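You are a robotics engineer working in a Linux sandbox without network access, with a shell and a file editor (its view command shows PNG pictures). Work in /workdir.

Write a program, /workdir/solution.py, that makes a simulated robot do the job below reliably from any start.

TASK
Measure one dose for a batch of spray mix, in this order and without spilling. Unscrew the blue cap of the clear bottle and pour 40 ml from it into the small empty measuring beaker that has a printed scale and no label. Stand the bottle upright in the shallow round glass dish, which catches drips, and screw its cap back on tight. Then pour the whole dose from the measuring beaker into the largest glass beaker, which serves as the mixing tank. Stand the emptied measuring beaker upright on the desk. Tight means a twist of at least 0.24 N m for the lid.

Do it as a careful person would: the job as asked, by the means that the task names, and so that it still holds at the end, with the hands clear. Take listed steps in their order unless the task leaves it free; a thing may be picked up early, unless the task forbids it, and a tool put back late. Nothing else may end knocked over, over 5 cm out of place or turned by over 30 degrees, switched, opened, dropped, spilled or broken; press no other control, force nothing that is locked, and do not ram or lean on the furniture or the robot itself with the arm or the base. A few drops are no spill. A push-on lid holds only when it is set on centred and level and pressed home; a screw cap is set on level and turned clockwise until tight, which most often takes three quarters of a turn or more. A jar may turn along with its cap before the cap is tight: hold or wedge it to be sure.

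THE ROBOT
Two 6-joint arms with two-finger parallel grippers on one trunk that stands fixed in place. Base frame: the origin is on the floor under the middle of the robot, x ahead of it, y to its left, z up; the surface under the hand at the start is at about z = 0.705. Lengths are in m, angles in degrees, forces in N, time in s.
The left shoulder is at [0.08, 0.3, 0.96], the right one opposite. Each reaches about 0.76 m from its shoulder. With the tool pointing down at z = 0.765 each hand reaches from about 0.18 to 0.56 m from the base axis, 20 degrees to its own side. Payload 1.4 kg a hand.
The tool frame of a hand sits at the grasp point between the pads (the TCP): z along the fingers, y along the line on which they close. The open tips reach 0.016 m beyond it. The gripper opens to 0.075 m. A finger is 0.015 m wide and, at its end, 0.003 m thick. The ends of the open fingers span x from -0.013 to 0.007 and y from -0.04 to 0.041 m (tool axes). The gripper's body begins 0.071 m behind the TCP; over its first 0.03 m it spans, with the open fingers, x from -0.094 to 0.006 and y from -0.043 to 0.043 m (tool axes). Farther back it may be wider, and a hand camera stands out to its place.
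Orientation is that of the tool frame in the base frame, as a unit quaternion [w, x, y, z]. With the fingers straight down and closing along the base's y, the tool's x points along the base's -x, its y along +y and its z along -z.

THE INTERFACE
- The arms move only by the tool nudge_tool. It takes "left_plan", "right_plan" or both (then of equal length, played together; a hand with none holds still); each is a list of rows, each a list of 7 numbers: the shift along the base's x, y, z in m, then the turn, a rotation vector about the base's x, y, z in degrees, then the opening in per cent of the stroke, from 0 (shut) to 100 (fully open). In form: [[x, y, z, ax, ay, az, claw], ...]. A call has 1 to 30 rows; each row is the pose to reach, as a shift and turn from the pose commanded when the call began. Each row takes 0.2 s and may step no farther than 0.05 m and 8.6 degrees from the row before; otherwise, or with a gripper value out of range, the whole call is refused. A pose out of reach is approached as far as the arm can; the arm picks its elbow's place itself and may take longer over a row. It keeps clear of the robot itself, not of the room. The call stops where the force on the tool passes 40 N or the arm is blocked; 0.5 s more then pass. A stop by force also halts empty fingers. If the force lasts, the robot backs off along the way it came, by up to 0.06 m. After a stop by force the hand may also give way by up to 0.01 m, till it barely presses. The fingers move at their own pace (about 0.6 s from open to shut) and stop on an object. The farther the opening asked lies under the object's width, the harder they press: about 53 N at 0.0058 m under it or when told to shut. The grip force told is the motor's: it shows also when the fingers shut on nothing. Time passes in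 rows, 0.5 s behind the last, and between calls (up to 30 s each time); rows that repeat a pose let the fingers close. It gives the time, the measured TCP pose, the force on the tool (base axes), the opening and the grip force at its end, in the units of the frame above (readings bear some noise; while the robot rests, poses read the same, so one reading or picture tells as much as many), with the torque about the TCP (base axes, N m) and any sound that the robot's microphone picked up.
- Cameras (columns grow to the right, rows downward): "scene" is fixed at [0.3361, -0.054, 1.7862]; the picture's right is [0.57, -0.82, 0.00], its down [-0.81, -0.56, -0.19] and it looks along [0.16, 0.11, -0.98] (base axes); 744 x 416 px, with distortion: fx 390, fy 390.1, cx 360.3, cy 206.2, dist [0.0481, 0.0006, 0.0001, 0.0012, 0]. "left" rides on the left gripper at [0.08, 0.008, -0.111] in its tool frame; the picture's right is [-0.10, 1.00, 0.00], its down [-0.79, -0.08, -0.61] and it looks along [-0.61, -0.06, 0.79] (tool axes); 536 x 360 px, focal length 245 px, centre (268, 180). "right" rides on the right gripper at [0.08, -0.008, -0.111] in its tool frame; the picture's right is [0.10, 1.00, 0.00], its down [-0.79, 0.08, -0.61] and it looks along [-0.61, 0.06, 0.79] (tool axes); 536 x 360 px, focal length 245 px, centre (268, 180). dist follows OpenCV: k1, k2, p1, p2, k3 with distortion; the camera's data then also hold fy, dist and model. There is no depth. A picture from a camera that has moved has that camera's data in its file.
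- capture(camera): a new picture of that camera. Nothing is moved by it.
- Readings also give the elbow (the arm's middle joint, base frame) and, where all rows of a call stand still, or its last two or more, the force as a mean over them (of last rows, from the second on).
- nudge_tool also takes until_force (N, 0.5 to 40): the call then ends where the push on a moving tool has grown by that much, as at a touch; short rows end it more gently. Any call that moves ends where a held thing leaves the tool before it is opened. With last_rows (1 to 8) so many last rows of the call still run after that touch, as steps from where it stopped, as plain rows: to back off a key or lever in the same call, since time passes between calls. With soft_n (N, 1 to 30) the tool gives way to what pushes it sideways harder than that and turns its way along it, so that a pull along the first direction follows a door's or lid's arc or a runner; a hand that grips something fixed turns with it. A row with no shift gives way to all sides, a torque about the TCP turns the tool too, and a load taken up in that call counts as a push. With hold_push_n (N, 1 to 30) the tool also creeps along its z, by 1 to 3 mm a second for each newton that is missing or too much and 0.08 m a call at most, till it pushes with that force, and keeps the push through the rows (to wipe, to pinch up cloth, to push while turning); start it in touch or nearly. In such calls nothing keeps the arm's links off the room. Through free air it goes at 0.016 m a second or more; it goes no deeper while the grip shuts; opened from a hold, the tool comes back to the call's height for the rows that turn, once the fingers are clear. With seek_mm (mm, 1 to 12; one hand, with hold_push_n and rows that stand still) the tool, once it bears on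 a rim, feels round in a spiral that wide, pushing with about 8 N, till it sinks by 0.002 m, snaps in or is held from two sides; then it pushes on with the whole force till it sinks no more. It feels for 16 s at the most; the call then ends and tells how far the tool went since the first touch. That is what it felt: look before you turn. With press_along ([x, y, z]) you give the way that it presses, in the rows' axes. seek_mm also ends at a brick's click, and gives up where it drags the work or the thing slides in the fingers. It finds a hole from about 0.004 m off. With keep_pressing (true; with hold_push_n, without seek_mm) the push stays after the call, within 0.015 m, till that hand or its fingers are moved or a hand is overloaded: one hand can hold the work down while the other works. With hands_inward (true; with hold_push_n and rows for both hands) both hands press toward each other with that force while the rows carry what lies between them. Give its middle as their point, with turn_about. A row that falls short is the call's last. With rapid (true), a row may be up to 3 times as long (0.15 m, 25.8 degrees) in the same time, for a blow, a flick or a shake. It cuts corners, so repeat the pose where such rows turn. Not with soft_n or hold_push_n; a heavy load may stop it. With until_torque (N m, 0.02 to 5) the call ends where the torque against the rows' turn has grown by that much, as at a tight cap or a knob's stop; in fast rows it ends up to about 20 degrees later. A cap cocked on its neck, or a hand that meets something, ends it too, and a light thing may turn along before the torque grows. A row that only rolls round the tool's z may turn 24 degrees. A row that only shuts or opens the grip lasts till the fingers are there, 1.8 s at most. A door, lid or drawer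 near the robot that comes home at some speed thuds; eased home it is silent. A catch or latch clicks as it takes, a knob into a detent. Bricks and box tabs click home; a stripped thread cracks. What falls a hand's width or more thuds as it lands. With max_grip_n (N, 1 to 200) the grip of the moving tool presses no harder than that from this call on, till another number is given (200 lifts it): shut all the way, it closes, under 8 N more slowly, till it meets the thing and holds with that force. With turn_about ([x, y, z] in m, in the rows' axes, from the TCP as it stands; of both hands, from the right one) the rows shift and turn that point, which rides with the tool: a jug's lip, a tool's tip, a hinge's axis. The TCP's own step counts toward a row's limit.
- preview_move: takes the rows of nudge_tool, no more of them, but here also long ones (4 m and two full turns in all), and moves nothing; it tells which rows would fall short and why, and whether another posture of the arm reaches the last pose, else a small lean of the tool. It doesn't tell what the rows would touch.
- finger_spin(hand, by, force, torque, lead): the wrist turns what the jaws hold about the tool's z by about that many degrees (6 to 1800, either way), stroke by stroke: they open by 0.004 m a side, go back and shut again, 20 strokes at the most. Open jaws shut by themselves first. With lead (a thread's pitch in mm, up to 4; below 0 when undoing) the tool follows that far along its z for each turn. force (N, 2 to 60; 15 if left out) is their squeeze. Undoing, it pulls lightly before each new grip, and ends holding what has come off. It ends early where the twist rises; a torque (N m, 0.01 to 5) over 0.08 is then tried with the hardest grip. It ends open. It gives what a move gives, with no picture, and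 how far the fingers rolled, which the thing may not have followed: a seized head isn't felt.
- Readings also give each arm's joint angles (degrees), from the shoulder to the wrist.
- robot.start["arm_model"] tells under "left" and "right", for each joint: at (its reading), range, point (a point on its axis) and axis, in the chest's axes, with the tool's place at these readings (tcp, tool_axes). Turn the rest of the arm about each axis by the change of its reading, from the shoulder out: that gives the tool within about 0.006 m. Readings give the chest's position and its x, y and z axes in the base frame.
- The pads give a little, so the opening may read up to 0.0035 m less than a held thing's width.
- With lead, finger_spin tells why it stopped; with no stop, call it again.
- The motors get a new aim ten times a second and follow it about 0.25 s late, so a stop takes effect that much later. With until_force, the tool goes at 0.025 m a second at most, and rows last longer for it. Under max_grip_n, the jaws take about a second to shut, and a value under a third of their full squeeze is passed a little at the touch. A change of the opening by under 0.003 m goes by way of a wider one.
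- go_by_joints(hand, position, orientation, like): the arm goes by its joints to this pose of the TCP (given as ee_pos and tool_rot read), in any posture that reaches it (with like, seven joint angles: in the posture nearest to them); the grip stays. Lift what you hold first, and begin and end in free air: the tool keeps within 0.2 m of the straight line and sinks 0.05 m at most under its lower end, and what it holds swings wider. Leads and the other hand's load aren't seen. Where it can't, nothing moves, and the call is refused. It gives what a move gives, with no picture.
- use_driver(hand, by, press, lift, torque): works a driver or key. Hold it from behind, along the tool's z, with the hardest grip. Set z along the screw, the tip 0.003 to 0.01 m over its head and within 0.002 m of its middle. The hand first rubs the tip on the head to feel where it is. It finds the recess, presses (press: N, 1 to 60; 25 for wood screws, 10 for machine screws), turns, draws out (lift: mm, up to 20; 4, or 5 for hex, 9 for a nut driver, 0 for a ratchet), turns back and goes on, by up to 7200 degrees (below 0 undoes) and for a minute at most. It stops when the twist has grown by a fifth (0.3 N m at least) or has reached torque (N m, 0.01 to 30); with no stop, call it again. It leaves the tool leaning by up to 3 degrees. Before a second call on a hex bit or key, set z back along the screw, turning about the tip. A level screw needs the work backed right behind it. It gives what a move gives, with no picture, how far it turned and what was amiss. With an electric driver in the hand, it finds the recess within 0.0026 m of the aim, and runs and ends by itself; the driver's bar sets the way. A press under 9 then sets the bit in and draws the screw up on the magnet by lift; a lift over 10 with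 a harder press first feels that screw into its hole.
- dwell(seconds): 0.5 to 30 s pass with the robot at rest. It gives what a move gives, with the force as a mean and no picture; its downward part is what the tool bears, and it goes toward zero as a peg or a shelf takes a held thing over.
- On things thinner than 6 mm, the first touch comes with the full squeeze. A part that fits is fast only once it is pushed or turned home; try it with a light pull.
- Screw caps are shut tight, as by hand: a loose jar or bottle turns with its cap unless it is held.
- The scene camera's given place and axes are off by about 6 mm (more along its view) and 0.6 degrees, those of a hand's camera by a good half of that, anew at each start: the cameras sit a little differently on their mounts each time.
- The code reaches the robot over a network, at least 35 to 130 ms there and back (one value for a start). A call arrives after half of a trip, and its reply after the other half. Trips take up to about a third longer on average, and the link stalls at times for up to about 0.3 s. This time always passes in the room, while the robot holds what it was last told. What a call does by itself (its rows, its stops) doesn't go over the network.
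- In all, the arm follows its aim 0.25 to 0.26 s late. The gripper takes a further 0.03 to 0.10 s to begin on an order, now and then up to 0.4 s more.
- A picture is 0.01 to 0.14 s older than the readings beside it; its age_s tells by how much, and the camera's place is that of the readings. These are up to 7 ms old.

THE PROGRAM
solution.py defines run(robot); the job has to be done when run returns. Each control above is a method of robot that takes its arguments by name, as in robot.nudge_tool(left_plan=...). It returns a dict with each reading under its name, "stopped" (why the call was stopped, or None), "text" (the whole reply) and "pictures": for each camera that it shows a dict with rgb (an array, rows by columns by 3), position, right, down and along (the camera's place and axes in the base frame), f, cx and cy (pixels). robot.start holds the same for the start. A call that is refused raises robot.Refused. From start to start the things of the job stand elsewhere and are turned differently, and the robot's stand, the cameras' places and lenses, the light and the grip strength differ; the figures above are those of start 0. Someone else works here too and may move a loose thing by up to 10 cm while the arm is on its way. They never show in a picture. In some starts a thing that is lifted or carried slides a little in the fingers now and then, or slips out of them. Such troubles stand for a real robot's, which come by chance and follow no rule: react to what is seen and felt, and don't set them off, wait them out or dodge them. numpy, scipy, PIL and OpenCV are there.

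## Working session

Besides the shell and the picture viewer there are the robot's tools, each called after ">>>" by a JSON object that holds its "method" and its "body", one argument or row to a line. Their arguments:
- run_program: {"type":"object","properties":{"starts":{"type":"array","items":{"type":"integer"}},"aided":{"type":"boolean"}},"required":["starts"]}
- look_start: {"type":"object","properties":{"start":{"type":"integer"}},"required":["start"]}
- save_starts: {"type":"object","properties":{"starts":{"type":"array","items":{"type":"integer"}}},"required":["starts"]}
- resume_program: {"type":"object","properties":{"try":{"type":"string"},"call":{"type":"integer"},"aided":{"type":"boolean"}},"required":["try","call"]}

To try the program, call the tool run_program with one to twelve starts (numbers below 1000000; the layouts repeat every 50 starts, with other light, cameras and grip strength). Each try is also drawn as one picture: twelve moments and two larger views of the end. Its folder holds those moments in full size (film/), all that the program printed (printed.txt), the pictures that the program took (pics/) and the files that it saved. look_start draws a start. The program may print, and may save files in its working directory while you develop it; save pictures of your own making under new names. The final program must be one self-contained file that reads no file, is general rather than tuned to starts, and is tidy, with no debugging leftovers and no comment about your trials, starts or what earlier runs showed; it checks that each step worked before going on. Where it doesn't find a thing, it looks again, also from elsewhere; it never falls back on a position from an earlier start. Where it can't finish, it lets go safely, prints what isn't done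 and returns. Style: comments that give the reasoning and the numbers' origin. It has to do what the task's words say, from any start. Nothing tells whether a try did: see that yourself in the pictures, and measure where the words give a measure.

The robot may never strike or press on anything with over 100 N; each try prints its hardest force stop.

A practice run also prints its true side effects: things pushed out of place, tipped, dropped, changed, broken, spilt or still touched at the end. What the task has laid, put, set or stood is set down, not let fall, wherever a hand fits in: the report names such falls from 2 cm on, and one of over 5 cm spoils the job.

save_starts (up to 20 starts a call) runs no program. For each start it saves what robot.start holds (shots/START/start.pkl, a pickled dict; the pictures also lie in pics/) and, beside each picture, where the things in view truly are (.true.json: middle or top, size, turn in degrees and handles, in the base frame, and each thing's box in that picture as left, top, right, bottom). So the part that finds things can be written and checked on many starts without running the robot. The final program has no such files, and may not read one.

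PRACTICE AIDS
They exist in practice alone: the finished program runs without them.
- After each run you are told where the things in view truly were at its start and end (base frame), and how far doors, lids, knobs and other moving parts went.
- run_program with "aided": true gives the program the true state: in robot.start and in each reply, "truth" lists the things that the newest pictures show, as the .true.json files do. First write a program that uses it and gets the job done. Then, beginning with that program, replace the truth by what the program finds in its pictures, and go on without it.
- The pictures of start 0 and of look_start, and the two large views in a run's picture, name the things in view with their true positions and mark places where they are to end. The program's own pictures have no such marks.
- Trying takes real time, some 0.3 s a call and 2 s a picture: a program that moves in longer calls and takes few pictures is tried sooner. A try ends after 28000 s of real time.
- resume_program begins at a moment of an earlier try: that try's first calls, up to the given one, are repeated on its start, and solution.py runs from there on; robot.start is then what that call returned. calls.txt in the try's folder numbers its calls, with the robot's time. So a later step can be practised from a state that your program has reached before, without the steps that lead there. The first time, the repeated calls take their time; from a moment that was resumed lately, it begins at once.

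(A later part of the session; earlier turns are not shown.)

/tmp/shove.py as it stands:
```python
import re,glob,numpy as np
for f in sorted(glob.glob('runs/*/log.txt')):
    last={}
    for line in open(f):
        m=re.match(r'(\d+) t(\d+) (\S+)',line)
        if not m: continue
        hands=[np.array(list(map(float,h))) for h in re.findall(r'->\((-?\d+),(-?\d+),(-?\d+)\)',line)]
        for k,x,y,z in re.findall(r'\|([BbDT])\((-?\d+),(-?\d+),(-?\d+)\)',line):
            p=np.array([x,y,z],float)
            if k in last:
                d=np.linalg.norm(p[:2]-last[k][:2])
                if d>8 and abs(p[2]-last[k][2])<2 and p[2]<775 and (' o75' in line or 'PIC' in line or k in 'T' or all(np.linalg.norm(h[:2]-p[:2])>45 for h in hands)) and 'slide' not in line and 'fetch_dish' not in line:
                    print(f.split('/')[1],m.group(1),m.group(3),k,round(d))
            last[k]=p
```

>>> {"method": "run_program", "body": {
  "starts": [44,444,494,294,309,316,544,346],
  "aided": true
}}

```text
start 44: the program ran to its end; ended at 622 s after 477 calls; force stops 0; side effects: none; picture: runs/031_start44/film.png
truly, at the start (base frame, m): working methanol bottle middle [0.671, -0.349, 0.771], turned -46.0 degrees; one hundred millilitre beaker middle [0.615, -0.12, 0.741], turned -45.0 degrees; petri dish middle [0.753, -0.179, 0.712], turned -25.0 degrees; large beaker middle [0.406, -0.01, 0.768], turned 4.0 degrees; preparation desk middle [0.548, 0.301, 0.354], turned -45.0 degrees; solvent beaker middle [0.361, 0.389, 0.741], turned -45.0 degrees; white bench wipe middle [0.513, 0.255, 0.708], its own corners [[0.413, 0.252, 0.708], [0.514, 0.159, 0.71], [0.61, 0.257, 0.708], [0.509, 0.35, 0.71]], 100% lying open; lid middle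 [0.671, -0.349, 0.833], turned -46.0 degrees; red-capped sample vial middle [0.601, 0.134, 0.725], turned -65.0 degrees; sample vial middle [0.629, 0.163, 0.725], turned -27.0 degrees; sample vial middle [0.643, 0.148, 0.725], turned -40.0 degrees; green-capped standard vial middle [0.629, 0.106, 0.725], turned -56.0 degrees; solvent dispenser middle [0.649, 0.466, 0.835], turned -45.0 degrees; sample vial middle [0.658, 0.134, 0.725], turned -53.0 degrees; dispenser plunger middle [0.672, 0.488, 1.007], slid to -0.0 (shut 0.0, open 0.028); vial rack of the day middle [0.665, 0.099, 0.714], turned -45.0 degrees
truly, at the end (base frame, m): working methanol bottle middle [0.747, -0.175, 0.775], turned 26.0 degrees; one hundred millilitre beaker middle [0.31, 0.183, 0.741], turned 10.0 degrees; petri dish middle [0.749, -0.172, 0.712], turned -37.0 degrees; large beaker middle [0.406, -0.01, 0.768], turned 4.0 degrees; preparation desk middle [0.548, 0.301, 0.354], turned -45.0 degrees; solvent beaker middle [0.361, 0.389, 0.741], turned -45.0 degrees; white bench wipe middle [0.513, 0.255, 0.708], its own corners [[0.413, 0.252, 0.708], [0.514, 0.159, 0.71], [0.61, 0.257, 0.708], [0.509, 0.35, 0.71]], 100% lying open; bench crimper middle [0.502, 0.643, 0.81], turned -45.0 degrees
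truly, parts that move: dispenser plunger slides from 0 (shut) to 28 (open) mm: -0 at the start, -0 to -0 on the way, -0 at the end; timer min key slides from 0 (shut) to 2 (open) mm: -0 at the start, -0 to -0 on the way, -0 at the end; timer start key slides from 0 (shut) to 2 (open) mm: -0 at the start, -0 to -0 on the way, -0 at the end; crimper jaw slides from 0 (shut) to 27 (open) mm: -0 at the start, -0 to -0 on the way, -0 at the end
The measuring beaker holds 42.7 ml.
The job is done.

start 444: the program ran to its end; ended at 555 s after 448 calls; force stops 0; side effects: none; picture: runs/031_start444/film.png
truly, at the start (base frame, m): working methanol bottle middle [0.671, -0.349, 0.771], turned -46.0 degrees; one hundred millilitre beaker middle [0.615, -0.12, 0.741], turned -45.0 degrees; petri dish middle [0.753, -0.179, 0.712], turned -25.0 degrees; large beaker middle [0.406, -0.01, 0.768], turned 4.0 degrees; preparation desk middle [0.548, 0.301, 0.354], turned -45.0 degrees; solvent beaker middle [0.361, 0.389, 0.741], turned -45.0 degrees; white bench wipe middle [0.513, 0.255, 0.708], its own corners [[0.413, 0.252, 0.708], [0.514, 0.159, 0.71], [0.61, 0.257, 0.708], [0.509, 0.35, 0.71]], 100% lying open; lid middle [0.671, -0.349, 0.833], turned -46.0 degrees; red-capped sample vial middle [0.601, 0.134, 0.725], turned -65.0 degrees; sample vial middle [0.629, 0.163, 0.725], turned -27.0 degrees; sample vial middle [0.643, 0.148, 0.725], turned -40.0 degrees; green-capped standard vial middle [0.629, 0.106, 0.725], turned -56.0 degrees; solvent dispenser middle [0.649, 0.466, 0.835], turned -45.0 degrees; sample vial middle [0.658, 0.134, 0.725], turned -53.0 degrees; vial rack of the day middle [0.665, 0.099, 0.714], turned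 -45.0 degrees; white-capped blank vial middle [0.658, 0.078, 0.725], turned -29.0 degrees
truly, at the end (base frame, m): working methanol bottle middle [0.753, -0.179, 0.775], turned 30.0 degrees; one hundred millilitre beaker middle [0.328, 0.176, 0.741], turned 5.0 degrees; petri dish middle [0.749, -0.174, 0.712], turned -24.0 degrees; large beaker middle [0.406, -0.01, 0.768], turned 4.0 degrees; preparation desk middle [0.548, 0.301, 0.354], turned -45.0 degrees; solvent beaker middle [0.361, 0.389, 0.741], turned -45.0 degrees; white bench wipe middle [0.513, 0.255, 0.708], its own corners [[0.413, 0.252, 0.708], [0.514, 0.159, 0.71], [0.61, 0.257, 0.708], [0.509, 0.35, 0.71]], 100% lying open
truly, parts that move: timer min key slides from 0 (shut) to 2 (open) mm: -0 at the start, -0 to -0 on the way, -0 at the end; timer start key slides from 0 (shut) to 2 (open) mm: -0 at the start, -0 to -0 on the way, -0 at the end
The measuring beaker holds 39.9 ml.
The job is done.

start 494: the program ran to its end; ended at 590 s after 449 calls; force stops 0; side effects: none; picture: runs/031_start494/film.png
truly, at the start (base frame, m): working methanol bottle middle [0.671, -0.349, 0.771], turned -46.0 degrees; one hundred millilitre beaker middle [0.615, -0.12, 0.741], turned -45.0 degrees; petri dish middle [0.753, -0.179, 0.712], turned -25.0 degrees; large beaker middle [0.406, -0.01, 0.768], turned 4.0 degrees; preparation desk middle [0.548, 0.301, 0.354], turned -45.0 degrees; solvent beaker middle [0.361, 0.389, 0.741], turned -45.0 degrees; white bench wipe middle [0.513, 0.255, 0.708], its own corners [[0.413, 0.252, 0.708], [0.514, 0.159, 0.71], [0.61, 0.257, 0.708], [0.509, 0.35, 0.71]], 100% lying open; lid middle [0.671, -0.349, 0.833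], turned -46.0 degrees; red-capped sample vial middle [0.601, 0.134, 0.725], turned -65.0 degrees; sample vial middle [0.629, 0.163, 0.725], turned -27.0 degrees; sample vial middle [0.643, 0.148, 0.725], turned -40.0 degrees; green-capped standard vial middle [0.629, 0.106, 0.725], turned -56.0 degrees; solvent dispenser middle [0.649, 0.466, 0.835], turned -45.0 degrees; sample vial middle [0.658, 0.134, 0.725], turned -53.0 degrees; vial rack of the day middle [0.665, 0.099, 0.714], turned -45.0 degrees; white-capped blank vial middle [0.658, 0.078, 0.725], turned -29.0 degrees
truly, at the end (base frame, m): working methanol bottle middle [0.75, -0.18, 0.775], turned 30.0 degrees; one hundred millilitre beaker middle [0.263, 0.187, 0.741], turned 33.0 degrees; petri dish middle [0.75, -0.174, 0.712], turned -33.0 degrees; large beaker middle [0.406, -0.01, 0.768], turned 4.0 degrees; preparation desk middle [0.548, 0.301, 0.354], turned -45.0 degrees; solvent beaker middle [0.361, 0.389, 0.741], turned -45.0 degrees; white bench wipe middle [0.513, 0.255, 0.708], its own corners [[0.413, 0.252, 0.708], [0.514, 0.159, 0.71], [0.61, 0.257, 0.708], [0.509, 0.35, 0.71]], 100% lying open
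truly, parts that move: timer min key slides from 0 (shut) to 2 (open) mm: -0 at the start, -0 to -0 on the way, -0 at the end; timer start key slides from 0 (shut) to 2 (open) mm: -0 at the start, -0 to -0 on the way, -0 at the end
The measuring beaker holds 39.3 ml.
The job is done.

start 294: the program ran to its end; ended at 395 s after 290 calls; force stops 0; side effects: petri dish was pushed out of place; picture: runs/031_start294/film.png
truly, at the start (base frame, m): working methanol bottle middle [0.671, -0.349, 0.771], turned -46.0 degrees; one hundred millilitre beaker middle [0.615, -0.12, 0.741], turned -45.0 degrees; petri dish middle [0.753, -0.179, 0.712], turned -25.0 degrees; large beaker middle [0.406, -0.01, 0.768], turned 4.0 degrees; preparation desk middle [0.548, 0.301, 0.354], turned -45.0 degrees; solvent beaker middle [0.361, 0.389, 0.741], turned -45.0 degrees; white bench wipe middle [0.513, 0.255, 0.708], its own corners [[0.413, 0.252, 0.708], [0.514, 0.159, 0.71], [0.61, 0.257, 0.708], [0.509, 0.35, 0.71]], 100% lying open; lid middle [0.671, -0.349, 0.833], turned -46.0 degrees; red-capped sample vial middle [0.601, 0.134, 0.725], turned -65.0 degrees; sample vial middle [0.629, 0.163, 0.725], turned -27.0 degrees; sample vial middle [0.643, 0.148, 0.725], turned -40.0 degrees; solvent dispenser middle [0.649, 0.466, 0.835], turned -45.0 degrees; green-capped standard vial middle [0.629, 0.106, 0.725], turned -56.0 degrees; sample vial middle [0.658, 0.134, 0.725], turned -53.0 degrees; dispenser plunger middle [0.672, 0.488, 1.007], slid to -0.0 (shut 0.0, open 0.028); vial rack of the day middle [0.665, 0.099, 0.714], turned -45.0 degrees
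truly, at the end (base frame, m): working methanol bottle middle [0.505, -0.16, 0.771], turned 39.0 degrees; one hundred millilitre beaker middle [0.285, 0.165, 0.741], turned 18.0 degrees; petri dish middle [0.591, -0.197, 0.712], turned -26.0 degrees; large beaker middle [0.406, -0.01, 0.768], turned 4.0 degrees; preparation desk middle [0.548, 0.301, 0.354], turned -45.0 degrees; lid middle [0.406, 0.198, 0.713], turned 61.0 degrees; white bench wipe middle [0.513, 0.255, 0.708], its own corners [[0.413, 0.252, 0.708], [0.514, 0.159, 0.71], [0.61, 0.257, 0.708], [0.509, 0.35, 0.71]], 100% lying open; solvent beaker middle [0.361, 0.389, 0.741], turned -45.0 degrees; red-capped sample vial middle [0.601, 0.134, 0.725], turned -65.0 degrees; sample vial middle [0.629, 0.163, 0.725], turned -27.0 degrees; green-capped standard vial middle [0.629, 0.106, 0.725], turned -56.0 degrees; sample vial middle [0.643, 0.148, 0.725], turned -40.0 degrees; sample vial middle [0.658, 0.134, 0.725], turned -53.0 degrees; white-capped blank vial middle [0.658, 0.078, 0.725], turned -29.0 degrees; vial rack of the day middle [0.665, 0.099, 0.714], turned -45.0 degrees; sample vial middle [0.686, 0.106, 0.725], turned -62.0 degrees
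truly, parts that move: dispenser plunger slides from 0 (shut) to 28 (open) mm: -0 at the start, -0 to -0 on the way, -0 at the end
While trying to pour 40 ml into the measuring beaker: the right hand has no clear way
While trying to pour 40 ml into the measuring beaker: the left hand's camera does not find the bottle's neck over the beaker
While trying to pour 40 ml into the measuring beaker: the right hand has no clear way
While trying to pour 40 ml into the measuring beaker: the right hand has no clear way
While trying to pour 40 ml into the measuring beaker: the right hand has no clear way
Not done: pour 40 ml into the measuring beaker; stand the bottle in the dish; screw the cap on tight; slide the dish back to its place; push a far dish back to its place; pour the dose into the tank; stand the measuring beaker on the desk.

start 309: the program ran to its end; ended at 390 s after 341 calls; force stops 0; side effects: none; picture: runs/031_start309/film.png
truly, at the start (base frame, m): working methanol bottle middle [0.446, -0.286, 0.771], turned -3.0 degrees; one hundred millilitre beaker middle [0.5, -0.07, 0.741], turned -90.0 degrees; petri dish middle [0.62, -0.172, 0.712], turned -101.0 degrees; large beaker middle [0.414, 0.041, 0.768], turned 176.0 degrees; preparation desk middle [0.75, 0.275, 0.354], turned -90.0 degrees; lid middle [0.446, -0.286, 0.833], turned -3.0 degrees; white bench wipe middle [0.694, 0.268, 0.708], its own corners [[0.62, 0.336, 0.708], [0.626, 0.199, 0.71], [0.764, 0.2, 0.708], [0.757, 0.338, 0.71]], 100% lying open; blank data disc middle [0.71, -0.3, 0.706], turned -107.0 degrees; solvent beaker middle [0.68, 0.47, 0.741], turned -90.0 degrees; red-capped sample vial middle [0.67, 0.12, 0.725], turned -110.0 degrees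; extract beaker middle [0.71, -0.15, 0.735], turned -90.0 degrees; green-capped standard vial middle [0.67, 0.08, 0.725], turned -101.0 degrees; sample vial middle [0.71, 0.12, 0.725], turned -72.0 degrees; sample vial middle [0.71, 0.1, 0.725], turned -85.0 degrees; white-capped blank vial middle [0.67, 0.04, 0.725], turned -74.0 degrees; sample vial middle [0.71, 0.08, 0.725], turned -98.0 degrees
truly, at the end (base frame, m): working methanol bottle middle [0.621, -0.162, 0.775], turned 0.0 degrees; one hundred millilitre beaker middle [0.51, -0.064, 0.741], turned -90.0 degrees; petri dish middle [0.614, -0.16, 0.712], turned -95.0 degrees; large beaker middle [0.414, 0.041, 0.768], turned 176.0 degrees; preparation desk middle [0.75, 0.275, 0.354], turned -90.0 degrees
truly, parts that move: sniffer switch turns from -7 (shut) to 7 (open) degrees: -7 at the start, -7 to -7 on the way, -7 at the end; timer clear key slides from 0 (shut) to 2 (open) mm: -0 at the start, -0 to -0 on the way, -0 at the end; timer start key slides from 0 (shut) to 2 (open) mm: -0 at the start, -0 to -0 on the way, -0 at the end; timer min key slides from 0 (shut) to 2 (open) mm: -0 at the start, -0 to -0 on the way, -0 at the end
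The measuring beaker holds 40.1 ml.
The job is done.

start 316: the program ran to its end; ended at 366 s after 288 calls; force stops 0; side effects: none; picture: runs/031_start316/film.png
truly, at the start (base frame, m): working methanol bottle middle [0.409, -0.057, 0.771], turned 111.0 degrees; one hundred millilitre beaker middle [0.5, 0.03, 0.741], turned -90.0 degrees; petri dish middle [0.526, -0.236, 0.712], turned 106.0 degrees; large beaker middle [0.561, 0.191, 0.768], turned 9.0 degrees; preparation desk middle [0.75, 0.375, 0.354], turned -90.0 degrees; lid middle [0.409, -0.057, 0.833], turned 111.0 degrees; red-capped sample vial middle [0.67, 0.22, 0.725], turned -110.0 degrees; green-capped standard vial middle [0.67, 0.18, 0.725], turned -101.0 degrees; white bench wipe middle [0.694, 0.368, 0.708], its own corners [[0.62, 0.436, 0.708], [0.626, 0.299, 0.71], [0.764, 0.3, 0.708], [0.757, 0.438, 0.71]], 100% lying open; white-capped blank vial middle [0.67, 0.14, 0.725], turned -74.0 degrees; sample vial middle [0.71, 0.22, 0.725], turned -72.0 degrees; sample vial middle [0.71, 0.2, 0.725], turned -85.0 degrees; vial rack of the day middle [0.69, 0.15, 0.714], turned -90.0 degrees; sample vial middle [0.71, 0.18, 0.725], turned -98.0 degrees; blank data disc middle [0.71, -0.2, 0.706], turned -107.0 degrees; sample vial middle [0.71, 0.14, 0.725], turned -107.0 degrees
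truly, at the end (base frame, m): working methanol bottle middle [0.54, -0.227, 0.775], turned 90.0 degrees; one hundred millilitre beaker middle [0.502, 0.029, 0.741], turned -91.0 degrees; petri dish middle [0.536, -0.222, 0.712], turned 105.0 degrees; large beaker middle [0.561, 0.191, 0.768], turned 8.0 degrees; preparation desk middle [0.75, 0.375, 0.354], turned -90.0 degrees; lid middle [0.54, -0.227, 0.837], turned 124.0 degrees
truly, parts that move: timer min key slides from 0 (shut) to 2 (open) mm: -0 at the start, -0 to -0 on the way, -0 at the end; timer start key slides from 0 (shut) to 2 (open) mm: -0 at the start, -0 to -0 on the way, -0 at the end; timer clear key slides from 0 (shut) to 2 (open) mm: -0 at the start, -0 to -0 on the way, -0 at the end; sniffer switch turns from -7 (shut) to 7 (open) degrees: -7 at the start, -7 to -7 on the way, -7 at the end
The measuring beaker holds 40.0 ml.
The job is done.

start 544: the program ran to its end; ended at 572 s after 467 calls; force stops 0; side effects: none; picture: runs/031_start544/film.png
truly, at the start (base frame, m): working methanol bottle middle [0.671, -0.349, 0.771], turned -46.0 degrees; one hundred millilitre beaker middle [0.615, -0.12, 0.741], turned -45.0 degrees; petri dish middle [0.753, -0.179, 0.712], turned -25.0 degrees; large beaker middle [0.406, -0.01, 0.768], turned 4.0 degrees; preparation desk middle [0.548, 0.301, 0.354], turned -45.0 degrees; solvent beaker middle [0.361, 0.389, 0.741], turned -45.0 degrees; white bench wipe middle [0.513, 0.255, 0.708], its own corners [[0.413, 0.252, 0.708], [0.514, 0.159, 0.71], [0.61, 0.257, 0.708], [0.509, 0.35, 0.71]], 100% lying open; lid middle [0.671, -0.349, 0.833], turned -46.0 degrees; red-capped sample vial middle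 [0.601, 0.134, 0.725], turned -65.0 degrees; sample vial middle [0.629, 0.163, 0.725], turned -27.0 degrees; sample vial middle [0.643, 0.148, 0.725], turned -40.0 degrees; solvent dispenser middle [0.649, 0.466, 0.835], turned -45.0 degrees; green-capped standard vial middle [0.629, 0.106, 0.725], turned -56.0 degrees; sample vial middle [0.658, 0.134, 0.725], turned -53.0 degrees; dispenser plunger middle [0.672, 0.488, 1.007], slid to -0.0 (shut 0.0, open 0.028); vial rack of the day middle [0.665, 0.099, 0.714], turned -45.0 degrees
truly, at the end (base frame, m): working methanol bottle middle [0.749, -0.18, 0.775], turned 27.0 degrees; one hundred millilitre beaker middle [0.313, 0.179, 0.741], turned 3.0 degrees; petri dish middle [0.751, -0.174, 0.712], turned -35.0 degrees; large beaker middle [0.406, -0.01, 0.768], turned 4.0 degrees; preparation desk middle [0.548, 0.301, 0.354], turned -45.0 degrees; white bench wipe middle [0.513, 0.255, 0.708], its own corners [[0.413, 0.252, 0.708], [0.514, 0.159, 0.71], [0.61, 0.257, 0.708], [0.509, 0.35, 0.71]], 100% lying open
truly, parts that move: dispenser plunger slides from 0 (shut) to 28 (open) mm: -0 at the start, -0 to -0 on the way, -0 at the end; timer min key slides from 0 (shut) to 2 (open) mm: -0 at the start, -0 to -0 on the way, -0 at the end; timer start key slides from 0 (shut) to 2 (open) mm: -0 at the start, -0 to -0 on the way, -0 at the end; timer clear key slides from 0 (shut) to 2 (open) mm: -0 at the start, -0 to -0 on the way, -0 at the end
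The measuring beaker holds 40.2 ml.
The job is done.

start 346: the program ran to its end; ended at 342 s after 289 calls; force stops 0; side effects: none; picture: runs/031_start346/film.png
truly, at the start (base frame, m): working methanol bottle middle [0.472, -0.127, 0.771], turned -77.0 degrees; one hundred millilitre beaker middle [0.5, -0.02, 0.741], turned -90.0 degrees; petri dish middle [0.538, -0.25, 0.712], turned -151.0 degrees; large beaker middle [0.51, 0.228, 0.768], turned -154.0 degrees; preparation desk middle [0.75, 0.325, 0.354], turned -90.0 degrees; lid middle [0.472, -0.127, 0.833], turned -77.0 degrees; red-capped sample vial middle [0.67, 0.17, 0.725], turned -110.0 degrees; white bench wipe middle [0.694, 0.318, 0.708], its own corners [[0.62, 0.386, 0.708], [0.626, 0.249, 0.71], [0.764, 0.25, 0.708], [0.757, 0.388, 0.71]], 100% lying open; green-capped standard vial middle [0.67, 0.13, 0.725], turned -101.0 degrees; blank data disc middle [0.71, -0.25, 0.706], turned -107.0 degrees; sample vial middle [0.71, 0.17, 0.725], turned -72.0 degrees; white-capped blank vial middle [0.67, 0.09, 0.725], turned -74.0 degrees; sample vial middle [0.71, 0.15, 0.725], turned -85.0 degrees; solvent beaker middle [0.68, 0.52, 0.741], turned -90.0 degrees; sample vial middle [0.71, 0.13, 0.725], turned -98.0 degrees; vial rack of the day middle [0.69, 0.1, 0.714], turned -90.0 degrees
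truly, at the end (base frame, m): working methanol bottle middle [0.542, -0.238, 0.775], turned -87.0 degrees; one hundred millilitre beaker middle [0.499, -0.021, 0.741], turned -103.0 degrees; petri dish middle [0.538, -0.233, 0.712], turned -148.0 degrees; large beaker middle [0.51, 0.228, 0.768], turned -154.0 degrees; preparation desk middle [0.75, 0.325, 0.354], turned -90.0 degrees; lid middle [0.542, -0.238, 0.837], turned -48.0 degrees
truly, parts that move: timer min key slides from 0 (shut) to 2 (open) mm: -0 at the start, -0 to -0 on the way, -0 at the end; timer start key slides from 0 (shut) to 2 (open) mm: -0 at the start, -0 to -0 on the way, -0 at the end; timer clear key slides from 0 (shut) to 2 (open) mm: -0 at the start, -0 to -0 on the way, -0 at the end
The measuring beaker holds 38.7 ml.
The job is done.
```

```bash
cd /workdir; grep -h -E 'learn_scene|plan_station' runs/031_*/log.txt; echo; grep -n -E 'TROUBLE' runs/031_*/log.txt | cut -c1-200; n=$(grep -n -m1 'pour_dose' runs/031_start294/log.txt | cut -d: -f1); sed -n "$n,\$p" runs/031_start294/log.txt | cut -c1-200 | head -120
```

```text
    learn_scene_error (26,31,19) -> (0,0,0)
    plan_station (520,-20) 99 -95 -63
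    learn_scene_error (6,1,-7) -> (6,1,0)
    plan_station (420,-140) 116 -96 -46
    plan_station (420,-140) 104 -96 -46
    learn_scene_error (-8,-9,-2) -> (-8,-9,0)
    plan_station (405,-57) 115 -106 -56
    plan_station (405,-57) 115 -98 -48
    learn_scene_error (-4,3,-5) -> (-4,3,0)
    plan_station (420,-120) 119 -101 -51
    plan_station (420,-120) 119 -94 -44
    learn_scene_error (-7,8,8) -> (-7,8,0)
    plan_station (500,-60) 109 -91 -59
    plan_station (500,-60) 109 -91 -59
    learn_scene_error (5,7,8) -> (5,7,0)
    plan_station (520,0) 101 -93 -61
    plan_station (520,0) 101 -93 -61
    learn_scene_error (-15,-3,9) -> (-15,-3,0)
    plan_station (520,0) 101 -93 -61
    plan_station (520,0) 101 -93 -61
    learn_scene_error (-9,8,8) -> (-9,8,0)
    plan_station (500,-60) 109 -91 -59
    plan_station (500,-60) 109 -91 -59

runs/031_start294/log.txt:270:    TROUBLE While trying to pour 40 ml into the measuring beaker: the right hand has no clear way
runs/031_start294/log.txt:310:    TROUBLE While trying to pour 40 ml into the measuring beaker: the left hand's camera does not find the bottle's neck over the beaker
runs/031_start294/log.txt:326:    TROUBLE While trying to pour 40 ml into the measuring beaker: the right hand has no clear way
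runs/031_start294/log.txt:340:    TROUBLE While trying to pour 40 ml into the measuring beaker: the right hand has no clear way
runs/031_start294/log.txt:354:    TROUBLE While trying to pour 40 ml into the measuring beaker: the right hand has no clear way
213 t269 pour_dose>glance>scene PIC scene
214 t273 pour_dose>approach>travel L10 d(-234,217,-73) r(12,17,47) c0 ->(277,223,833) F(3,-3,-1) M(0,7,2) o32.3  |L(271,222,827) t19 y63
215 t274 pour_dose>approach>wait L3 d(0,0,0) r(0,0,0) c0 ->(277,223,833) F(2,-2,-0) M(-2,2,-2) o32.3 
216 t274 pour_dose>approach PIC left
    find beaker near(281,143,705) r0.03 -> 0.65 (280.3,172.4,708.3) axis(0,-1)
    __init__ q1.00
217 t276 pour_dose>lift>settle R4 d(0,0,35) r(0,0,0) c0 ->(518,-18,791) F(11,2,-7) M(13,6,1) o63.6  |B(523,-25,787) t3 y56
218 t277 pour_dose>lift>settle R2 d(4,3,18) r(1,-2,0) c0 ->(523,-17,805) F(5,1,-5) M(-2,2,-5) o63.6  |B(527,-24,801) t2 y56
    TROUBLE While trying to pour 40 ml into the measuring beaker: the right hand has no clear way
219 t277 pour_dose>glance>scene PIC scene
220 t281 pour_dose>approach>travel L8 d(43,43,-22) r(-7,-13,-29) c0 ->(319,268,812) F(-1,0,4) M(6,18,10) o32.3  |L(317,270,807) t4 y34
221 t282 pour_dose>approach>wait L3 d(0,0,0) r(0,0,0) c0 ->(319,268,812) F(-0,-1,2) M(4,4,7) o32.3 
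222 t282 pour_dose>approach PIC left
    find beaker near(282,169,705) r0.03 -> 0.65 (280.5,173.1,705.1) axis(2,-1)
    __init__ q0.65
223 t287 pour_dose>approach>look_again>clear_view>travel L17 d(-129,132,118) r(3,43,76) c0 ->(192,398,931) F(1,0,2) M(-7,2,-7) o32.3  |L(186,395,926) t44 y116
224 t287 pour_dose>approach>look_again>glance>scene PIC scene
225 t291 pour_dose>approach>travel L13 d(86,-176,-105) r(5,-25,-49) c0 ->(276,223,826) F(0,-1,3) M(0,9,-2) o32.3  |L(270,223,821) t20 y64
226 t292 pour_dose>approach>wait L3 d(0,0,0) r(0,0,0) c0 ->(276,223,826) F(-0,-1,2) M(-3,4,-1) o32.3 
227 t292 pour_dose>approach PIC left
    find beaker near(281,143,705) r0.03 -> 0.62 (280.3,171.5,707.3) axis(0,-1)
    __init__ q0.93
228 t297 pour_dose>travel R18 d(-162,207,6) r(1,0,29) c0 ->(370,190,822) F(-10,-8,-0) M(-1,-7,-2) o63.2  |B(377,181,813) t1 y82
229 t297 pour_dose>check_bottle_in_hand PIC right
    fit_ring near(371.2,187.6,872.0) -> (370.8,187.7,867.9) ax(-1,-1,57)
230 t300 pour_dose>meter>aim>tip_to R7 d(-3,1,-2) r(8,-34,0) c0 ->(361,188,809) F(7,6,-6) M(-2,18,-1) o63.2  |B(370,179,799) t32 y88
    tip_to 35.0 read 33.65
231 t300 pour_dose>meter>aim>settle R1 d(4,3,12) r(1,-1,-1) c0 ->(364,191,821) F(6,4,-5) M(1,6,7) o63.2  |B(373,183,810) t34 y88
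232 t302 pour_dose>meter>aim>tip_to R5 d(-6,-2,-12) r(5,-22,-0) c0 ->(356,188,805) F(8,6,-8) M(-3,21,4) o63.2  |B(366,179,795) t56 y94
    tip_to 58.0 read 57.20
233 t302 pour_dose>meter>aim>watch PIC left
    __init__ q0.90
    fit_ring near(319.0,178.7,835.2) -> None
    watch rim(281.8,168.6,775.5)
234 t303 pour_dose>meter>aim>tip_to R2 d(-3,1,-4) r(2,-8,0) c0 ->(351,187,799) F(1,1,-3) M(-14,15,-10) o63.2  |B(361,179,789) t64 y98
    tip_to 66.0 read 65.02
235 t303 pour_dose>meter>aim>watch PIC left
    __init__ q0.90
    fit_ring near(311.8,176.8,823.9) -> None
    watch rim(281.8,168.6,775.5)
236 t305 pour_dose>meter>aim>tip_to R2 d(-1,2,-2) r(1,-4,-0) c0 ->(351,189,801) F(4,5,-5) M(-3,14,2) o63.2  |B(362,181,790) t67 y99
    tip_to 70.0 read 68.97
237 t305 pour_dose>meter>aim>watch PIC left
    __init__ q0.89
    fit_ring near(310.2,178.6,822.5) -> None
    watch rim(281.8,168.6,775.5)
238 t308 pour_dose>tip_to R13 d(10,2,14) r(-16,68,-0) c0 ->(366,201,828) F(-11,-8,-1) M(-1,-18,-3) o63.2  |B(371,194,819) t3 y82 |L(269,223,819) t20 y64
    tip_to 0.0 read 3.82
    TROUBLE While trying to pour 40 ml into the measuring beaker: the left hand's camera does not find the bottle's neck over the beaker
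239 t312 pour_dose>travel L13 d(-85,176,105) r(-4,25,49) c0 ->(191,400,930) F(2,1,2) M(-2,8,2) o32.3  |L(186,397,925) t44 y117
240 t319 pour_dose>travel R30 d(30,-633,183) r(2,4,-81) c0 ->(390,-426,1014) F(-2,3,-5) M(3,-2,5) o63.2  |B(393,-426,1007) t3 y1
241 t320 pour_dose>travel R4 d(0,-0,-86) r(-0,-0,0) c0 ->(392,-429,934) F(-1,3,-1) M(-1,7,-6) o63.2  |B(395,-429,927) t3 y1
242 t320 pour_dose>glance>scene PIC scene
243 t324 pour_dose>approach>travel L17 d(128,-135,-119) r(-4,-43,-77) c0 ->(323,266,810) F(1,1,4) M(6,14,4) o32.3  |L(321,269,805) t4 y34
244 t326 pour_dose>approach>wait L3 d(0,0,0) r(0,0,0) c0 ->(322,266,809) F(-0,1,2) M(0,2,-2) o32.3 
245 t326 pour_dose>approach PIC left
    find beaker near(282,169,705) r0.03 -> 0.66 (281.3,167.4,703.8) axis(1,0)
    __init__ q0.64
246 t331 pour_dose>approach>look_again>clear_view>travel L17 d(-132,134,121) r(3,43,77) c0 ->(188,398,930) F(2,1,3) M(-5,3,0) o32.3  |L(183,394,926) t44 y116
247 t331 pour_dose>approach>look_again>glance>scene PIC scene
248 t334 pour_dose>approach>travel L13 d(90,-176,-104) r(5,-25,-49) c0 ->(277,222,829) F(-1,-2,3) M(1,8,0) o32.3  |L(272,221,824) t20 y65
249 t336 pour_dose>approach>wait L3 d(0,0,0) r(0,0,0) c0 ->(277,222,829) F(0,-0,2) M(0,1,0) o32.3 
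250 t336 pour_dose>approach PIC left
    find beaker near(281,143,705) r0.03 -> 0.64 (280.4,171.6,707.8) axis(0,-1)
    TROUBLE While trying to pour 40 ml into the measuring beaker: the right hand has no clear way
251 t336 pour_dose>glance>scene PIC scene
252 t340 pour_dose>approach>travel L8 d(42,44,-19) r(-7,-14,-30) c0 ->(320,266,807) F(0,-0,3) M(4,10,4) o32.3  |L(318,268,802) t4 y34
253 t341 pour_dose>approach>wait L3 d(0,0,0) r(0,0,0) c0 ->(320,266,807) F(-1,-1,3) M(6,6,7) o32.3 
254 t341 pour_dose>approach PIC left
    find beaker near(282,169,705) r0.03 -> 0.65 (282.0,168.2,703.8) axis(1,0)
    __init__ q0.63
255 t346 pour_dose>approach>look_again>clear_view>travel L17 d(-130,134,123) r(3,43,76) c0 ->(190,401,932) F(1,-1,1) M(-6,2,-4) o32.3  |L(185,397,927) t43 y116
256 t346 pour_dose>approach>look_again>glance>scene PIC scene
257 t350 pour_dose>approach>travel L13 d(87,-178,-106) r(5,-24,-49) c0 ->(280,221,827) F(-0,-3,3) M(2,4,8) o32.3  |L(274,220,821) t20 y64
258 t351 pour_dose>approach>wait L3 d(0,0,0) r(0,0,0) c0 ->(279,221,826) F(-0,-0,2) M(0,2,0) o32.3 
259 t351 pour_dose>approach PIC left
    find beaker near(281,143,705) r0.03 -> 0.63 (279.9,171.4,707.7) axis(1,-1)
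    __init__ q0.96
    TROUBLE While trying to pour 40 ml into the measuring beaker: the right hand has no clear way
260 t351 pour_dose>glance>scene PIC scene
261 t356 pour_dose>approach>travel L8 d(40,45,-16) r(-7,-14,-30) c0 ->(319,269,809) F(-0,-1,3) M(4,10,6) o32.3  |L(317,270,804) t5 y34
262 t357 pour_dose>approach>wait L3 d(0,0,0) r(0,0,0) c0 ->(319,269,809) F(-1,-1,2) M(2,2,5) o32.3 
263 t357 pour_dose>approach PIC left
    find beaker near(282,169,705) r0.03 -> 0.65 (282.3,168.5,703.8) axis(1,0)
    __init__ q0.66
264 t362 pour_dose>approach>look_again>clear_view>travel L17 d(-129,131,121) r(2,42,76) c0 ->(188,400,932) F(1,0,2) M(-7,0,-4) o32.3  |B(394,-428,925) t3 y1 |L(183,397,928) t43 y116
265 t362 pour_dose>approach>look_again>glance>scene PIC scene
266 t366 pour_dose>approach>travel L13 d(90,-178,-106) r(5,-24,-49) c0 ->(278,221,826) F(-2,-0,2) M(-1,10,2) o32.3  |L(272,220,820) t19 y64
267 t367 pour_dose>approach>wait L3 d(0,0,0) r(0,0,0) c0 ->(278,221,825) F(-1,0,2) M(-4,8,3) o32.3 
268 t367 pour_dose>approach PIC left
    find beaker near(281,143,705) r0.03 -> 0.60 (280.0,171.5,707.5) axis(1,-1)
    __init__ q0.92
    TROUBLE While trying to pour 40 ml into the measuring beaker: the right hand has no clear way
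269 t372 give_up>set_aside>carry>travel R14 d(108,271,-121) r(0,1,39) c0 ->(499,-160,812) F(-6,1,-1) M(3,-7,2) o63.2  |B(503,-165,804) t3 y39
270 t374 give_up>set_aside>put_down>lower_to_touch>settle R4 d(0,0,-26) r(0,0,0) c0 ->(498,-161,787) F(-6,1,0) M(3,-2,-1) o63.2  |B(502,-165,780) t3 y39
271 t375 give_up>set_aside>put_down>lower_to_touch R1 d(1,1,-6) r(-0,-0,0) c0 ->(501,-161,780) F(-8,2,1) M(8,-3,-2) o63.2  |B(505,-165,773) t3 y39
272 t376 give_up>set_aside>put_down>lower_to_touch R1 d(-2,0,-6) r(-0,0,0) c0 ->(501,-160,780) F(-6,1,1) M(-23,0,-3) o63.2 
273 t376 give_up>set_aside>put_down>lower_to_touch R1 d(-2,0,-6) r(0,0,0) c0 ->(501,-160,779) F(-8,0,6) M(-42,14,-1) o63.2 
274 t377 give_up>set_aside>put_down>lower_to_touch>shift R1 d(0,0,7) r(0,0,0) c0 ->(501,-160,780) F(-0,-2,-1) M(-26,7,-2) o63.2 
275 t378 give_up>set_aside>let_go>relax R1 d(-0,-3,-1) r(-2,0,-1) c0 ->(501,-161,780) F(2,-0,-2) M(-1,-6,3) o63.2 
276 t379 give_up>set_aside>let_go>open R1 d(0,0,0) r(0,0,0) c100 ->(501,-160,780) F(2,-0,-2) M(-1,-5,-2) o75.2  |B(505,-160,771) t0 y39
277 t380 give_up>set_aside>let_go>withdraw>settle R4 d(0,0,25) r(0,0,0) c100 ->(500,-161,803) F(4,-0,-2) M(-1,-3,2) o75.2 
278 t382 give_up>set_aside>let_go>withdraw>settle R5 d(-1,-20,93) r(0,-0,0) c100 ->(497,-178,894) F(0,0,-2) M(-5,0,-5) o75.2 
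279 t384 give_up>set_aside>carry>travel L8 d(125,-22,-68) r(-5,-20,-2) c0 ->(403,198,757) F(-0,-1,4) M(5,13,10) o32.3  |L(400,199,751) t1 y62
280 t386 give_up>set_aside>put_down>lower_to_touch>settle L4 d(0,0,-26) r(0,0,0) c0 ->(398,200,728) F(-4,1,5) M(5,10,11) o32.3  |L(395,201,723) t1 y62
281 t386 give_up>set_aside>put_down>lower_to_touch>settle L1 d(5,-2,3) r(-0,-1,-0) c0 ->(404,198,731) F(-2,1,-1) M(-4,-8,-2) o32.3  |L(401,199,725) t1 y62
282 t387 give_up>set_aside>put_down>lower_to_touch L1 d(-1,1,-6) r(0,0,0) c0 ->(403,199,726) F(-2,-0,3) M(6,8,4) o32.3  |L(400,199,721) t1 y62
283 t388 give_up>set_aside>put_down>lower_to_touch L1 d(-0,-0,-6) r(-0,0,-0) c0 ->(403,199,720) F(-1,-0,3) M(0,6,-1) o32.3  |L(400,200,715) t1 y62
284 t389 give_up>set_aside>put_down>lower_to_touch L1 d(0,-0,-6) r(-0,-0,-0) c0 ->(408,197,719) F(-2,0,6) M(9,12,4) o32.3  |L(405,198,714) t2 y62
285 t390 give_up>set_aside>put_down>lower_to_touch L1 d(-5,1,-6) r(0,1,-0) c0 ->(409,197,719) F(-4,1,7) M(2,7,2) o32.3  |L(407,197,714) t2 y62
286 t391 give_up>set_aside>put_down>lower_to_touch>shift L1 d(0,0,7) r(0,0,0) c0 ->(409,197,719) F(0,-2,-5) M(4,-3,6) o32.3 
287 t392 give_up>set_aside>let_go>relax L1 d(9,-2,10) r(-1,-2,0) c0 ->(408,197,721) F(0,-1,-2) M(-1,-5,3) o32.3 
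288 t393 give_up>set_aside>let_go>open L1 d(0,0,0) r(0,0,0) c100 ->(408,196,721) F(1,-1,-3) M(-1,-7,-1) o75.1  |L(406,198,713) t0 y61
289 t394 give_up>set_aside>let_go>withdraw>settle L4 d(0,0,25) r(0,0,0) c100 ->(409,196,747) F(3,-0,-3) M(-1,0,-4) o75.1 
290 t395 give_up>set_aside>let_go>withdraw>settle L2 d(-20,6,22) r(0,0,0) c100 ->(390,201,770) F(3,-0,-6) M(-7,-9,-1) o75.1 
    SAID Not done: pour 40 ml into the measuring beaker; stand the bottle in the dish; screw the cap on tight; slide the dish back to its place; push a far dish back to its place; pour the dose into t
```

```bash
cd /workdir; cat src/p3b_dose.py; grep -n -E 'volume|tip_to [0-9]' runs/031_start44/log.txt | tr -s ' ' | cut -c1-60 | tr '\n' ';'
```

```text
# -------------------------------------------------------------------------------------------------- dose

DOSE = 40.0


def bottle_tipped(held, rim, heading, azimuth, tilt):
    """The lip comes in and down as the bottle tips, to 16 mm over the rim.

    As the stream leaps, it stays 8 mm short of the rim's middle. The bottle's foot stays clear of the desk.
    """
    foot_clear = DESK + 0.04 + MOUTH_HEIGHT * np.cos(np.radians(tilt)) + 0.02 * np.sin(np.radians(tilt))
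    z = max(rim[2] + 0.016 + 0.001 * max(0.0, 76 - tilt), foot_clear)
    lip = np.r_[rim[:2], z] - (0.008 + 0.064 * max(0.0, 1 - tilt / 72)) * toward(azimuth)
    return held.pouring(lip, heading, azimuth, tilt, MOUTH_HEIGHT, MOUTH_RADIUS)


def head(portion):
    """How many ml must stand over the lip for a portion to run out in two seconds, by a weir's law."""
    return 3.2 * portion ** 0.74


class Pour:
    """The bottle over the measuring beaker, watched by the left hand's camera, which stays where it is."""
    ML_PER_DEGREE = 8.0  # what comes to stand over the lip while the bottle lies about level
    DRY_TILT = 76.0  # the bottle is half full, so it gives nothing until it is nearly level
    WET_TILT = 90.0  # where it waits after a tilt that must have given something, whatever the readings' error

    def __init__(self, left, right, heading, azimuth, rim, seen, volume):
        self.left, self.right, self.heading, self.azimuth = left, right, heading, azimuth
        self.rim = rim  # where the right arm has it
        self.seen = seen  # where the left camera has it, and its axis
        self.offset = None  # of the bottle's ring, from the right arm's readings to the left camera
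        self.tilt, self.volume = 0.0, volume

    def pose(self, tilt):
        return bottle_tipped(self.right.held, self.rim, self.heading, self.azimuth, tilt)

    def tip_to(self, tilt, seconds=0.0):
        """The turn is reckoned from the last command, and the mouth's place is put right only while nothing flows,
        so that a tilt asked for twice is the same twice."""
        right, start = self.right, self.pose(self.tilt)
        lack = start[0] + start[1] @ (right.held.foot + MOUTH_HEIGHT * right.held.axis) - right.held_point(MOUTH_HEIGHT)
        if tilt <= max(self.tilt, self.DRY_TILT) and np.linalg.norm(lack) > 0.002:
            start = start[0] - lack, start[1]
        path = [self.pose(t) for t in np.linspace(self.tilt, tilt, int(abs(tilt - self.tilt) / 8) + 2)[1:]]
        poses, self.tilt = paced([start] + path, 0.02, 6.0), tilt
        right.play(poses + poses[-1:] * max(0, round((seconds - 0.5) / 0.2) - len(poses)), start)

    def watch(self):
        """The camera sees ring and rim together, which tells where the rim is for the right arm."""
        view, right = self.left.look(), self.right
        rim, axis = self.seen
        score, foot, axis = Lines(view).refine("beaker", rim - Gauge.RIM_HEIGHT * axis, axis)
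        if score < 0.25:
            raise Trouble("the measuring beaker is no longer where it was")
        gauge = Gauge(view, foot + Gauge.RIM_HEIGHT * axis, axis)
        self.seen = gauge.rim, gauge.axis
        ring = right.held_point(RING_HEIGHT)
        near = ring + (gauge.rim - self.rim if self.offset is None else self.offset)
        seen, _ = fit_ring(view, near, 0.035, right.pose[1] @ right.held.axis)
        if seen is not None:
            rim = ring + swing(gauge.axis, UP) @ (gauge.rim - seen)
            self.rim = rim if self.offset is None else (rim + self.rim) / 2
            self.offset = seen - ring
        return gauge, seen is not None

    def aim(self):
        """Tips the bottle to short of pouring, and on the way brings its mouth over the beaker by sight."""
        self.tip_to(35)
        self.right.settle(self.pose(35), 0.004, 2)
        for tilt in (58, 66, self.DRY_TILT - 6):
            self.tip_to(tilt, 1.0)
            gauge, aimed = self.watch()
        if not aimed:
            raise Trouble("the left hand's camera does not find the bottle's neck over the beaker")
        return gauge

    def read(self, gauge):
        """Notes the volume and gives by how much it has grown. The first 6 ml do not cover the beaker's floor."""
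        reading = gauge.volume()
        if reading is None and self.volume > 0:
            self.tip_to(self.tilt, 2.0)
            reading = self.watch()[0].volume()
        if reading is None and (self.volume > 0 or self.tilt > self.WET_TILT):
            raise Trouble("the liquid's surface does not show")
        before, self.volume = self.volume, reading or 0.0
        return max(0.0, self.volume - before)

    def meter(self):
        """Pours in portions, as only a calm surface can be read; each portion tells how far to tip for the next."""
        self.read(self.aim())
        portion, tilt = 0.0, self.DRY_TILT
        while self.volume < DOSE - 1.5:  # a portion comes out up to 3 ml larger than meant
            wanted = min(14.0, 0.7 * (DOSE - self.volume) + 0.3)  # a gentle stream, and never all that is lacking
            least = min(1.5, 0.45 * wanted)  # a portion that reads smaller may have been misread by that much
            tilt += np.clip((portion + head(wanted) - head(max(portion, least))) / self.ML_PER_DEGREE, -1.5, 2.0)
            if tilt > 108:
                raise Trouble("the bottle gives no more")
            self.tip_to(tilt, 2.0)
            self.tip_to(tilt - 7, 3.0)  # far enough back to stop the stream
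            portion = self.read(self.watch()[0])
36: volume None ;269: tip_to 35.0 read 32.29;272: tip_to 58.0 read 57.19;278: tip_to 66.0 read 64.93;284: tip_to 70.0 read 68.82;289: volume None ;291: tip_to 78.0 read 76.79;293: tip_to 71.0 read 71.29;298: volume None ;300: tip_to 80.0 read 78.90;302: tip_to 73.0 read 73.27;307: volume None ;309: tip_to 82.0 read 80.67;311: tip_to 75.0 read 75.23;316: volume None ;318: tip_to 84.0 read 82.77;320: tip_to 77.0 read 76.81;325: volume None ;327: tip_to 86.0 read 84.72;329: tip_to 79.0 read 79.19;334: volume None ;336: tip_to 88.0 read 86.83;338: tip_to 81.0 read 81.14;343: volume None ;345: tip_to 90.0 read 88.74;347: tip_to 83.0 read 83.33;352: volume None ;354: tip_to 92.0 read 90.83;356: tip_to 85.0 read 84.81;361: volume 10.9 ;363: tip_to 93.8 read 92.60;365: tip_to 86.8 read 86.88;370: volume 24.4 ;372: tip_to 95.2 read 94.21;374: tip_to 88.2 read 88.28;379: volume 36.9 ;381: tip_to 94.9 read 93.92;383: tip_to 87.9 read 88.31;388: volume 37.5 ;390: tip_to 95.3 read 94.63;392: tip_to 88.3 read 88.71;397: volume 42.7 ;399: tip_to 0.0 read 3.88;670: volume None ;
```

```bash
cd /workdir; sed -n 1,24p runs/031_start294/log.txt | cut -c1-230; grep -n "find\|fit_cap" runs/031_start294/log.txt | head -12 | cut -c1-150; python3 /tmp/shove.py | grep 031
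```

```text
1 t3 survey L10 d(-206,97,44) r(-0,-0,35) c100 ->(194,401,930) F(3,0,1) M(4,1,6) o75.0 R10 d(-208,-97,45) r(0,0,-35) c100 ->(192,-401,930) F(4,-1,1) M(-8,-1,-11) o75.0  |B(671,-349,771) t0 y-46 |b(615,-120,741) t0 y-45 |D(753,-179
2 t3 survey PIC left
3 t3 survey PIC right
4 t3 survey>scene PIC scene
    survey {'bottle': '(674,-364)', 'dish': '(756,-197)', 'tank': '(404,-31)', 'beaker': '(616,-141)'} front 0.182 back 0.486 cams (83.7,10.2,-117.2) (81.6,-7.0,-111.8)
5 t3 fetch_beaker>take_beaker>glance>scene PIC scene
6 t37 fetch_beaker>take_beaker>approach>travel R13 d(369,244,-119) r(-9,-56,47) c100 ->(556,-157,812) F(-5,-2,2) M(3,3,2) o75.0  |b(657,-108,741) t0 y-44 |L(671,-349,833) t0 y-46
7 t38 fetch_beaker>take_beaker>approach>wait R3 d(0,0,0) r(0,0,0) c100 ->(556,-157,812) F(-4,-2,1) M(-4,5,1) o75.0  |b(667,-105,741) t0 y-44
8 t38 fetch_beaker>take_beaker>approach PIC right
    find beaker near(616,-141,705) r0.03 -> 0.41 (651.2,-109.3,724.7) axis(-7,0)
    find beaker near(616,-141,705) r0.13 -> 0.44 (667.5,-101.3,714.5) axis(-2,-0)
    learn_scene_error (26,31,19) -> (0,0,0)
9 t41 fetch_beaker>take_beaker>approach>travel R2 d(32,30,18) r(-0,-0,2) c100 ->(591,-127,835) F(-8,-3,2) M(11,-12,7) o75.0 
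10 t42 fetch_beaker>take_beaker>approach>wait R3 d(0,0,0) r(0,0,0) c100 ->(591,-127,835) F(-5,-2,2) M(3,-5,4) o75.0 
11 t42 fetch_beaker>take_beaker>approach PIC right
    find beaker near(642,-109,724) r0.03 -> 0.58 (669.2,-101.0,714.4) axis(-2,1)
12 t45 fetch_beaker>take_beaker>settle R7 d(62,23,-47) r(-1,-1,-0) c100 ->(654,-102,788) F(-5,-2,2) M(6,-7,0) o75.0 
13 t45 fetch_beaker>take_beaker PIC right
    find beaker near(664,-100,711) r0.01 -> 0.53 (663.9,-98.5,712.3) axis(1,-1)
14 t47 fetch_beaker>take_beaker>settle R4 d(15,3,-30) r(-0,0,0) c100 ->(669,-98,758) F(-7,-2,1) M(6,-10,-6) o75.0 
15 t49 fetch_beaker>take_beaker>shut_on R1 d(0,0,0) r(0,0,0) c0 ->(668,-98,757) F(-4,-2,3) M(0,-3,3) o53.0 max_grip_n=30
16 t50 fetch_beaker>stand_beaker>carry>lift>settle R4 d(0,0,35) r(0,0,0) c0 ->(663,-100,774) F(5,3,-4) M(3,-6,3) o53.0  |b(660,-106,756) t2 y-44
17 t51 fetch_beaker>stand_beaker>carry>lift>settle R2 d(6,2,18) r(1,-2,-0) c0 ->(664,-99,784) F(-1,-0,-6) M(2,-12,6) o53.0  |b(662,-106,767) t2 y-44
18 t58 fetch_beaker>stand_beaker>carry>travel R30 d(-384,282,37) r(1,-1,67) c0 ->(289,184,844) F(0,1,2) M(-11,9,-9) o51.9  |b(295,171,826) t3 y18
10:    find beaker near(616,-141,705) r0.03 -> 0.41 (651.2,-109.3,724.7) axis(-7,0)
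11:    find beaker near(616,-141,705) r0.13 -> 0.44 (667.5,-101.3,714.5) axis(-2,-0)
16:    find beaker near(642,-109,724) r0.03 -> 0.58 (669.2,-101.0,714.4) axis(-2,1)
19:    find beaker near(664,-100,711) r0.01 -> 0.53 (663.9,-98.5,712.3) axis(1,-1)
39:    find beaker near(278,177,714) r0.03 -> 0.52 (281.9,171.2,714.1) axis(-0,-0)
63:    fit_cap near(673.5,-364.5,833.0) -> (674.4,-346.6,842.3)
67:    fit_cap near(674.4,-346.6,842.3) -> (673.3,-346.6,841.8)
71:    fit_cap near(673.3,-346.6,841.8) -> (677.2,-346.9,843.3)
93:    fit_cap near(502.9,-152.5,843.3) -> (501.8,-161.9,825.8)
98:    fit_cap near(497.5,-159.8,825.6) -> (499.1,-162.1,830.3)
102:    fit_cap near(499.1,-162.1,830.3) -> (499.0,-163.1,831.7)
105:    fit_cap near(499.0,-163.1,831.7) -> (499.3,-163.9,832.3)
031_start294 6 fetch_beaker>take_beaker>approach>travel b 44
031_start294 7 fetch_beaker>take_beaker>approach>wait b 10
```

```bash
cd /workdir; python dev/h4.py runs/031_start44 runs/031_start444 runs/031_start494 runs/031_start544 runs/031_start309 runs/031_start316 runs/031_start346 runs/031_start294 2>&1 | tail -3; cat dev/h4.py
```

```text
    im=cv2.imread(sorted(glob.glob('/workdir/runs/%s/film/*.png'%n))[-1])
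                  ~~~~~~~~~~~~~~~~~~~~~~~~~~~~~~~~~~~~~~~~~~~~~~~~~~^^^^
IndexError: list index out of range
import sys,glob,cv2,numpy as np
ims=[]
for n in sys.argv[1:]:
    im=cv2.imread(sorted(glob.glob('/workdir/runs/%s/film/*.png'%n))[-1])
    im=cv2.resize(im[70:330,190:450],None,fx=1.25,fy=1.25,interpolation=cv2.INTER_CUBIC)
    cv2.putText(im,n,(3,14),0,0.5,(0,0,255),1);ims.append(im)
while len(ims)%4: ims.append(ims[0]*0)
cv2.imwrite('/workdir/pics/z.png',np.vstack([np.hstack(ims[i:i+4]) for i in range(0,len(ims),4)]))
```

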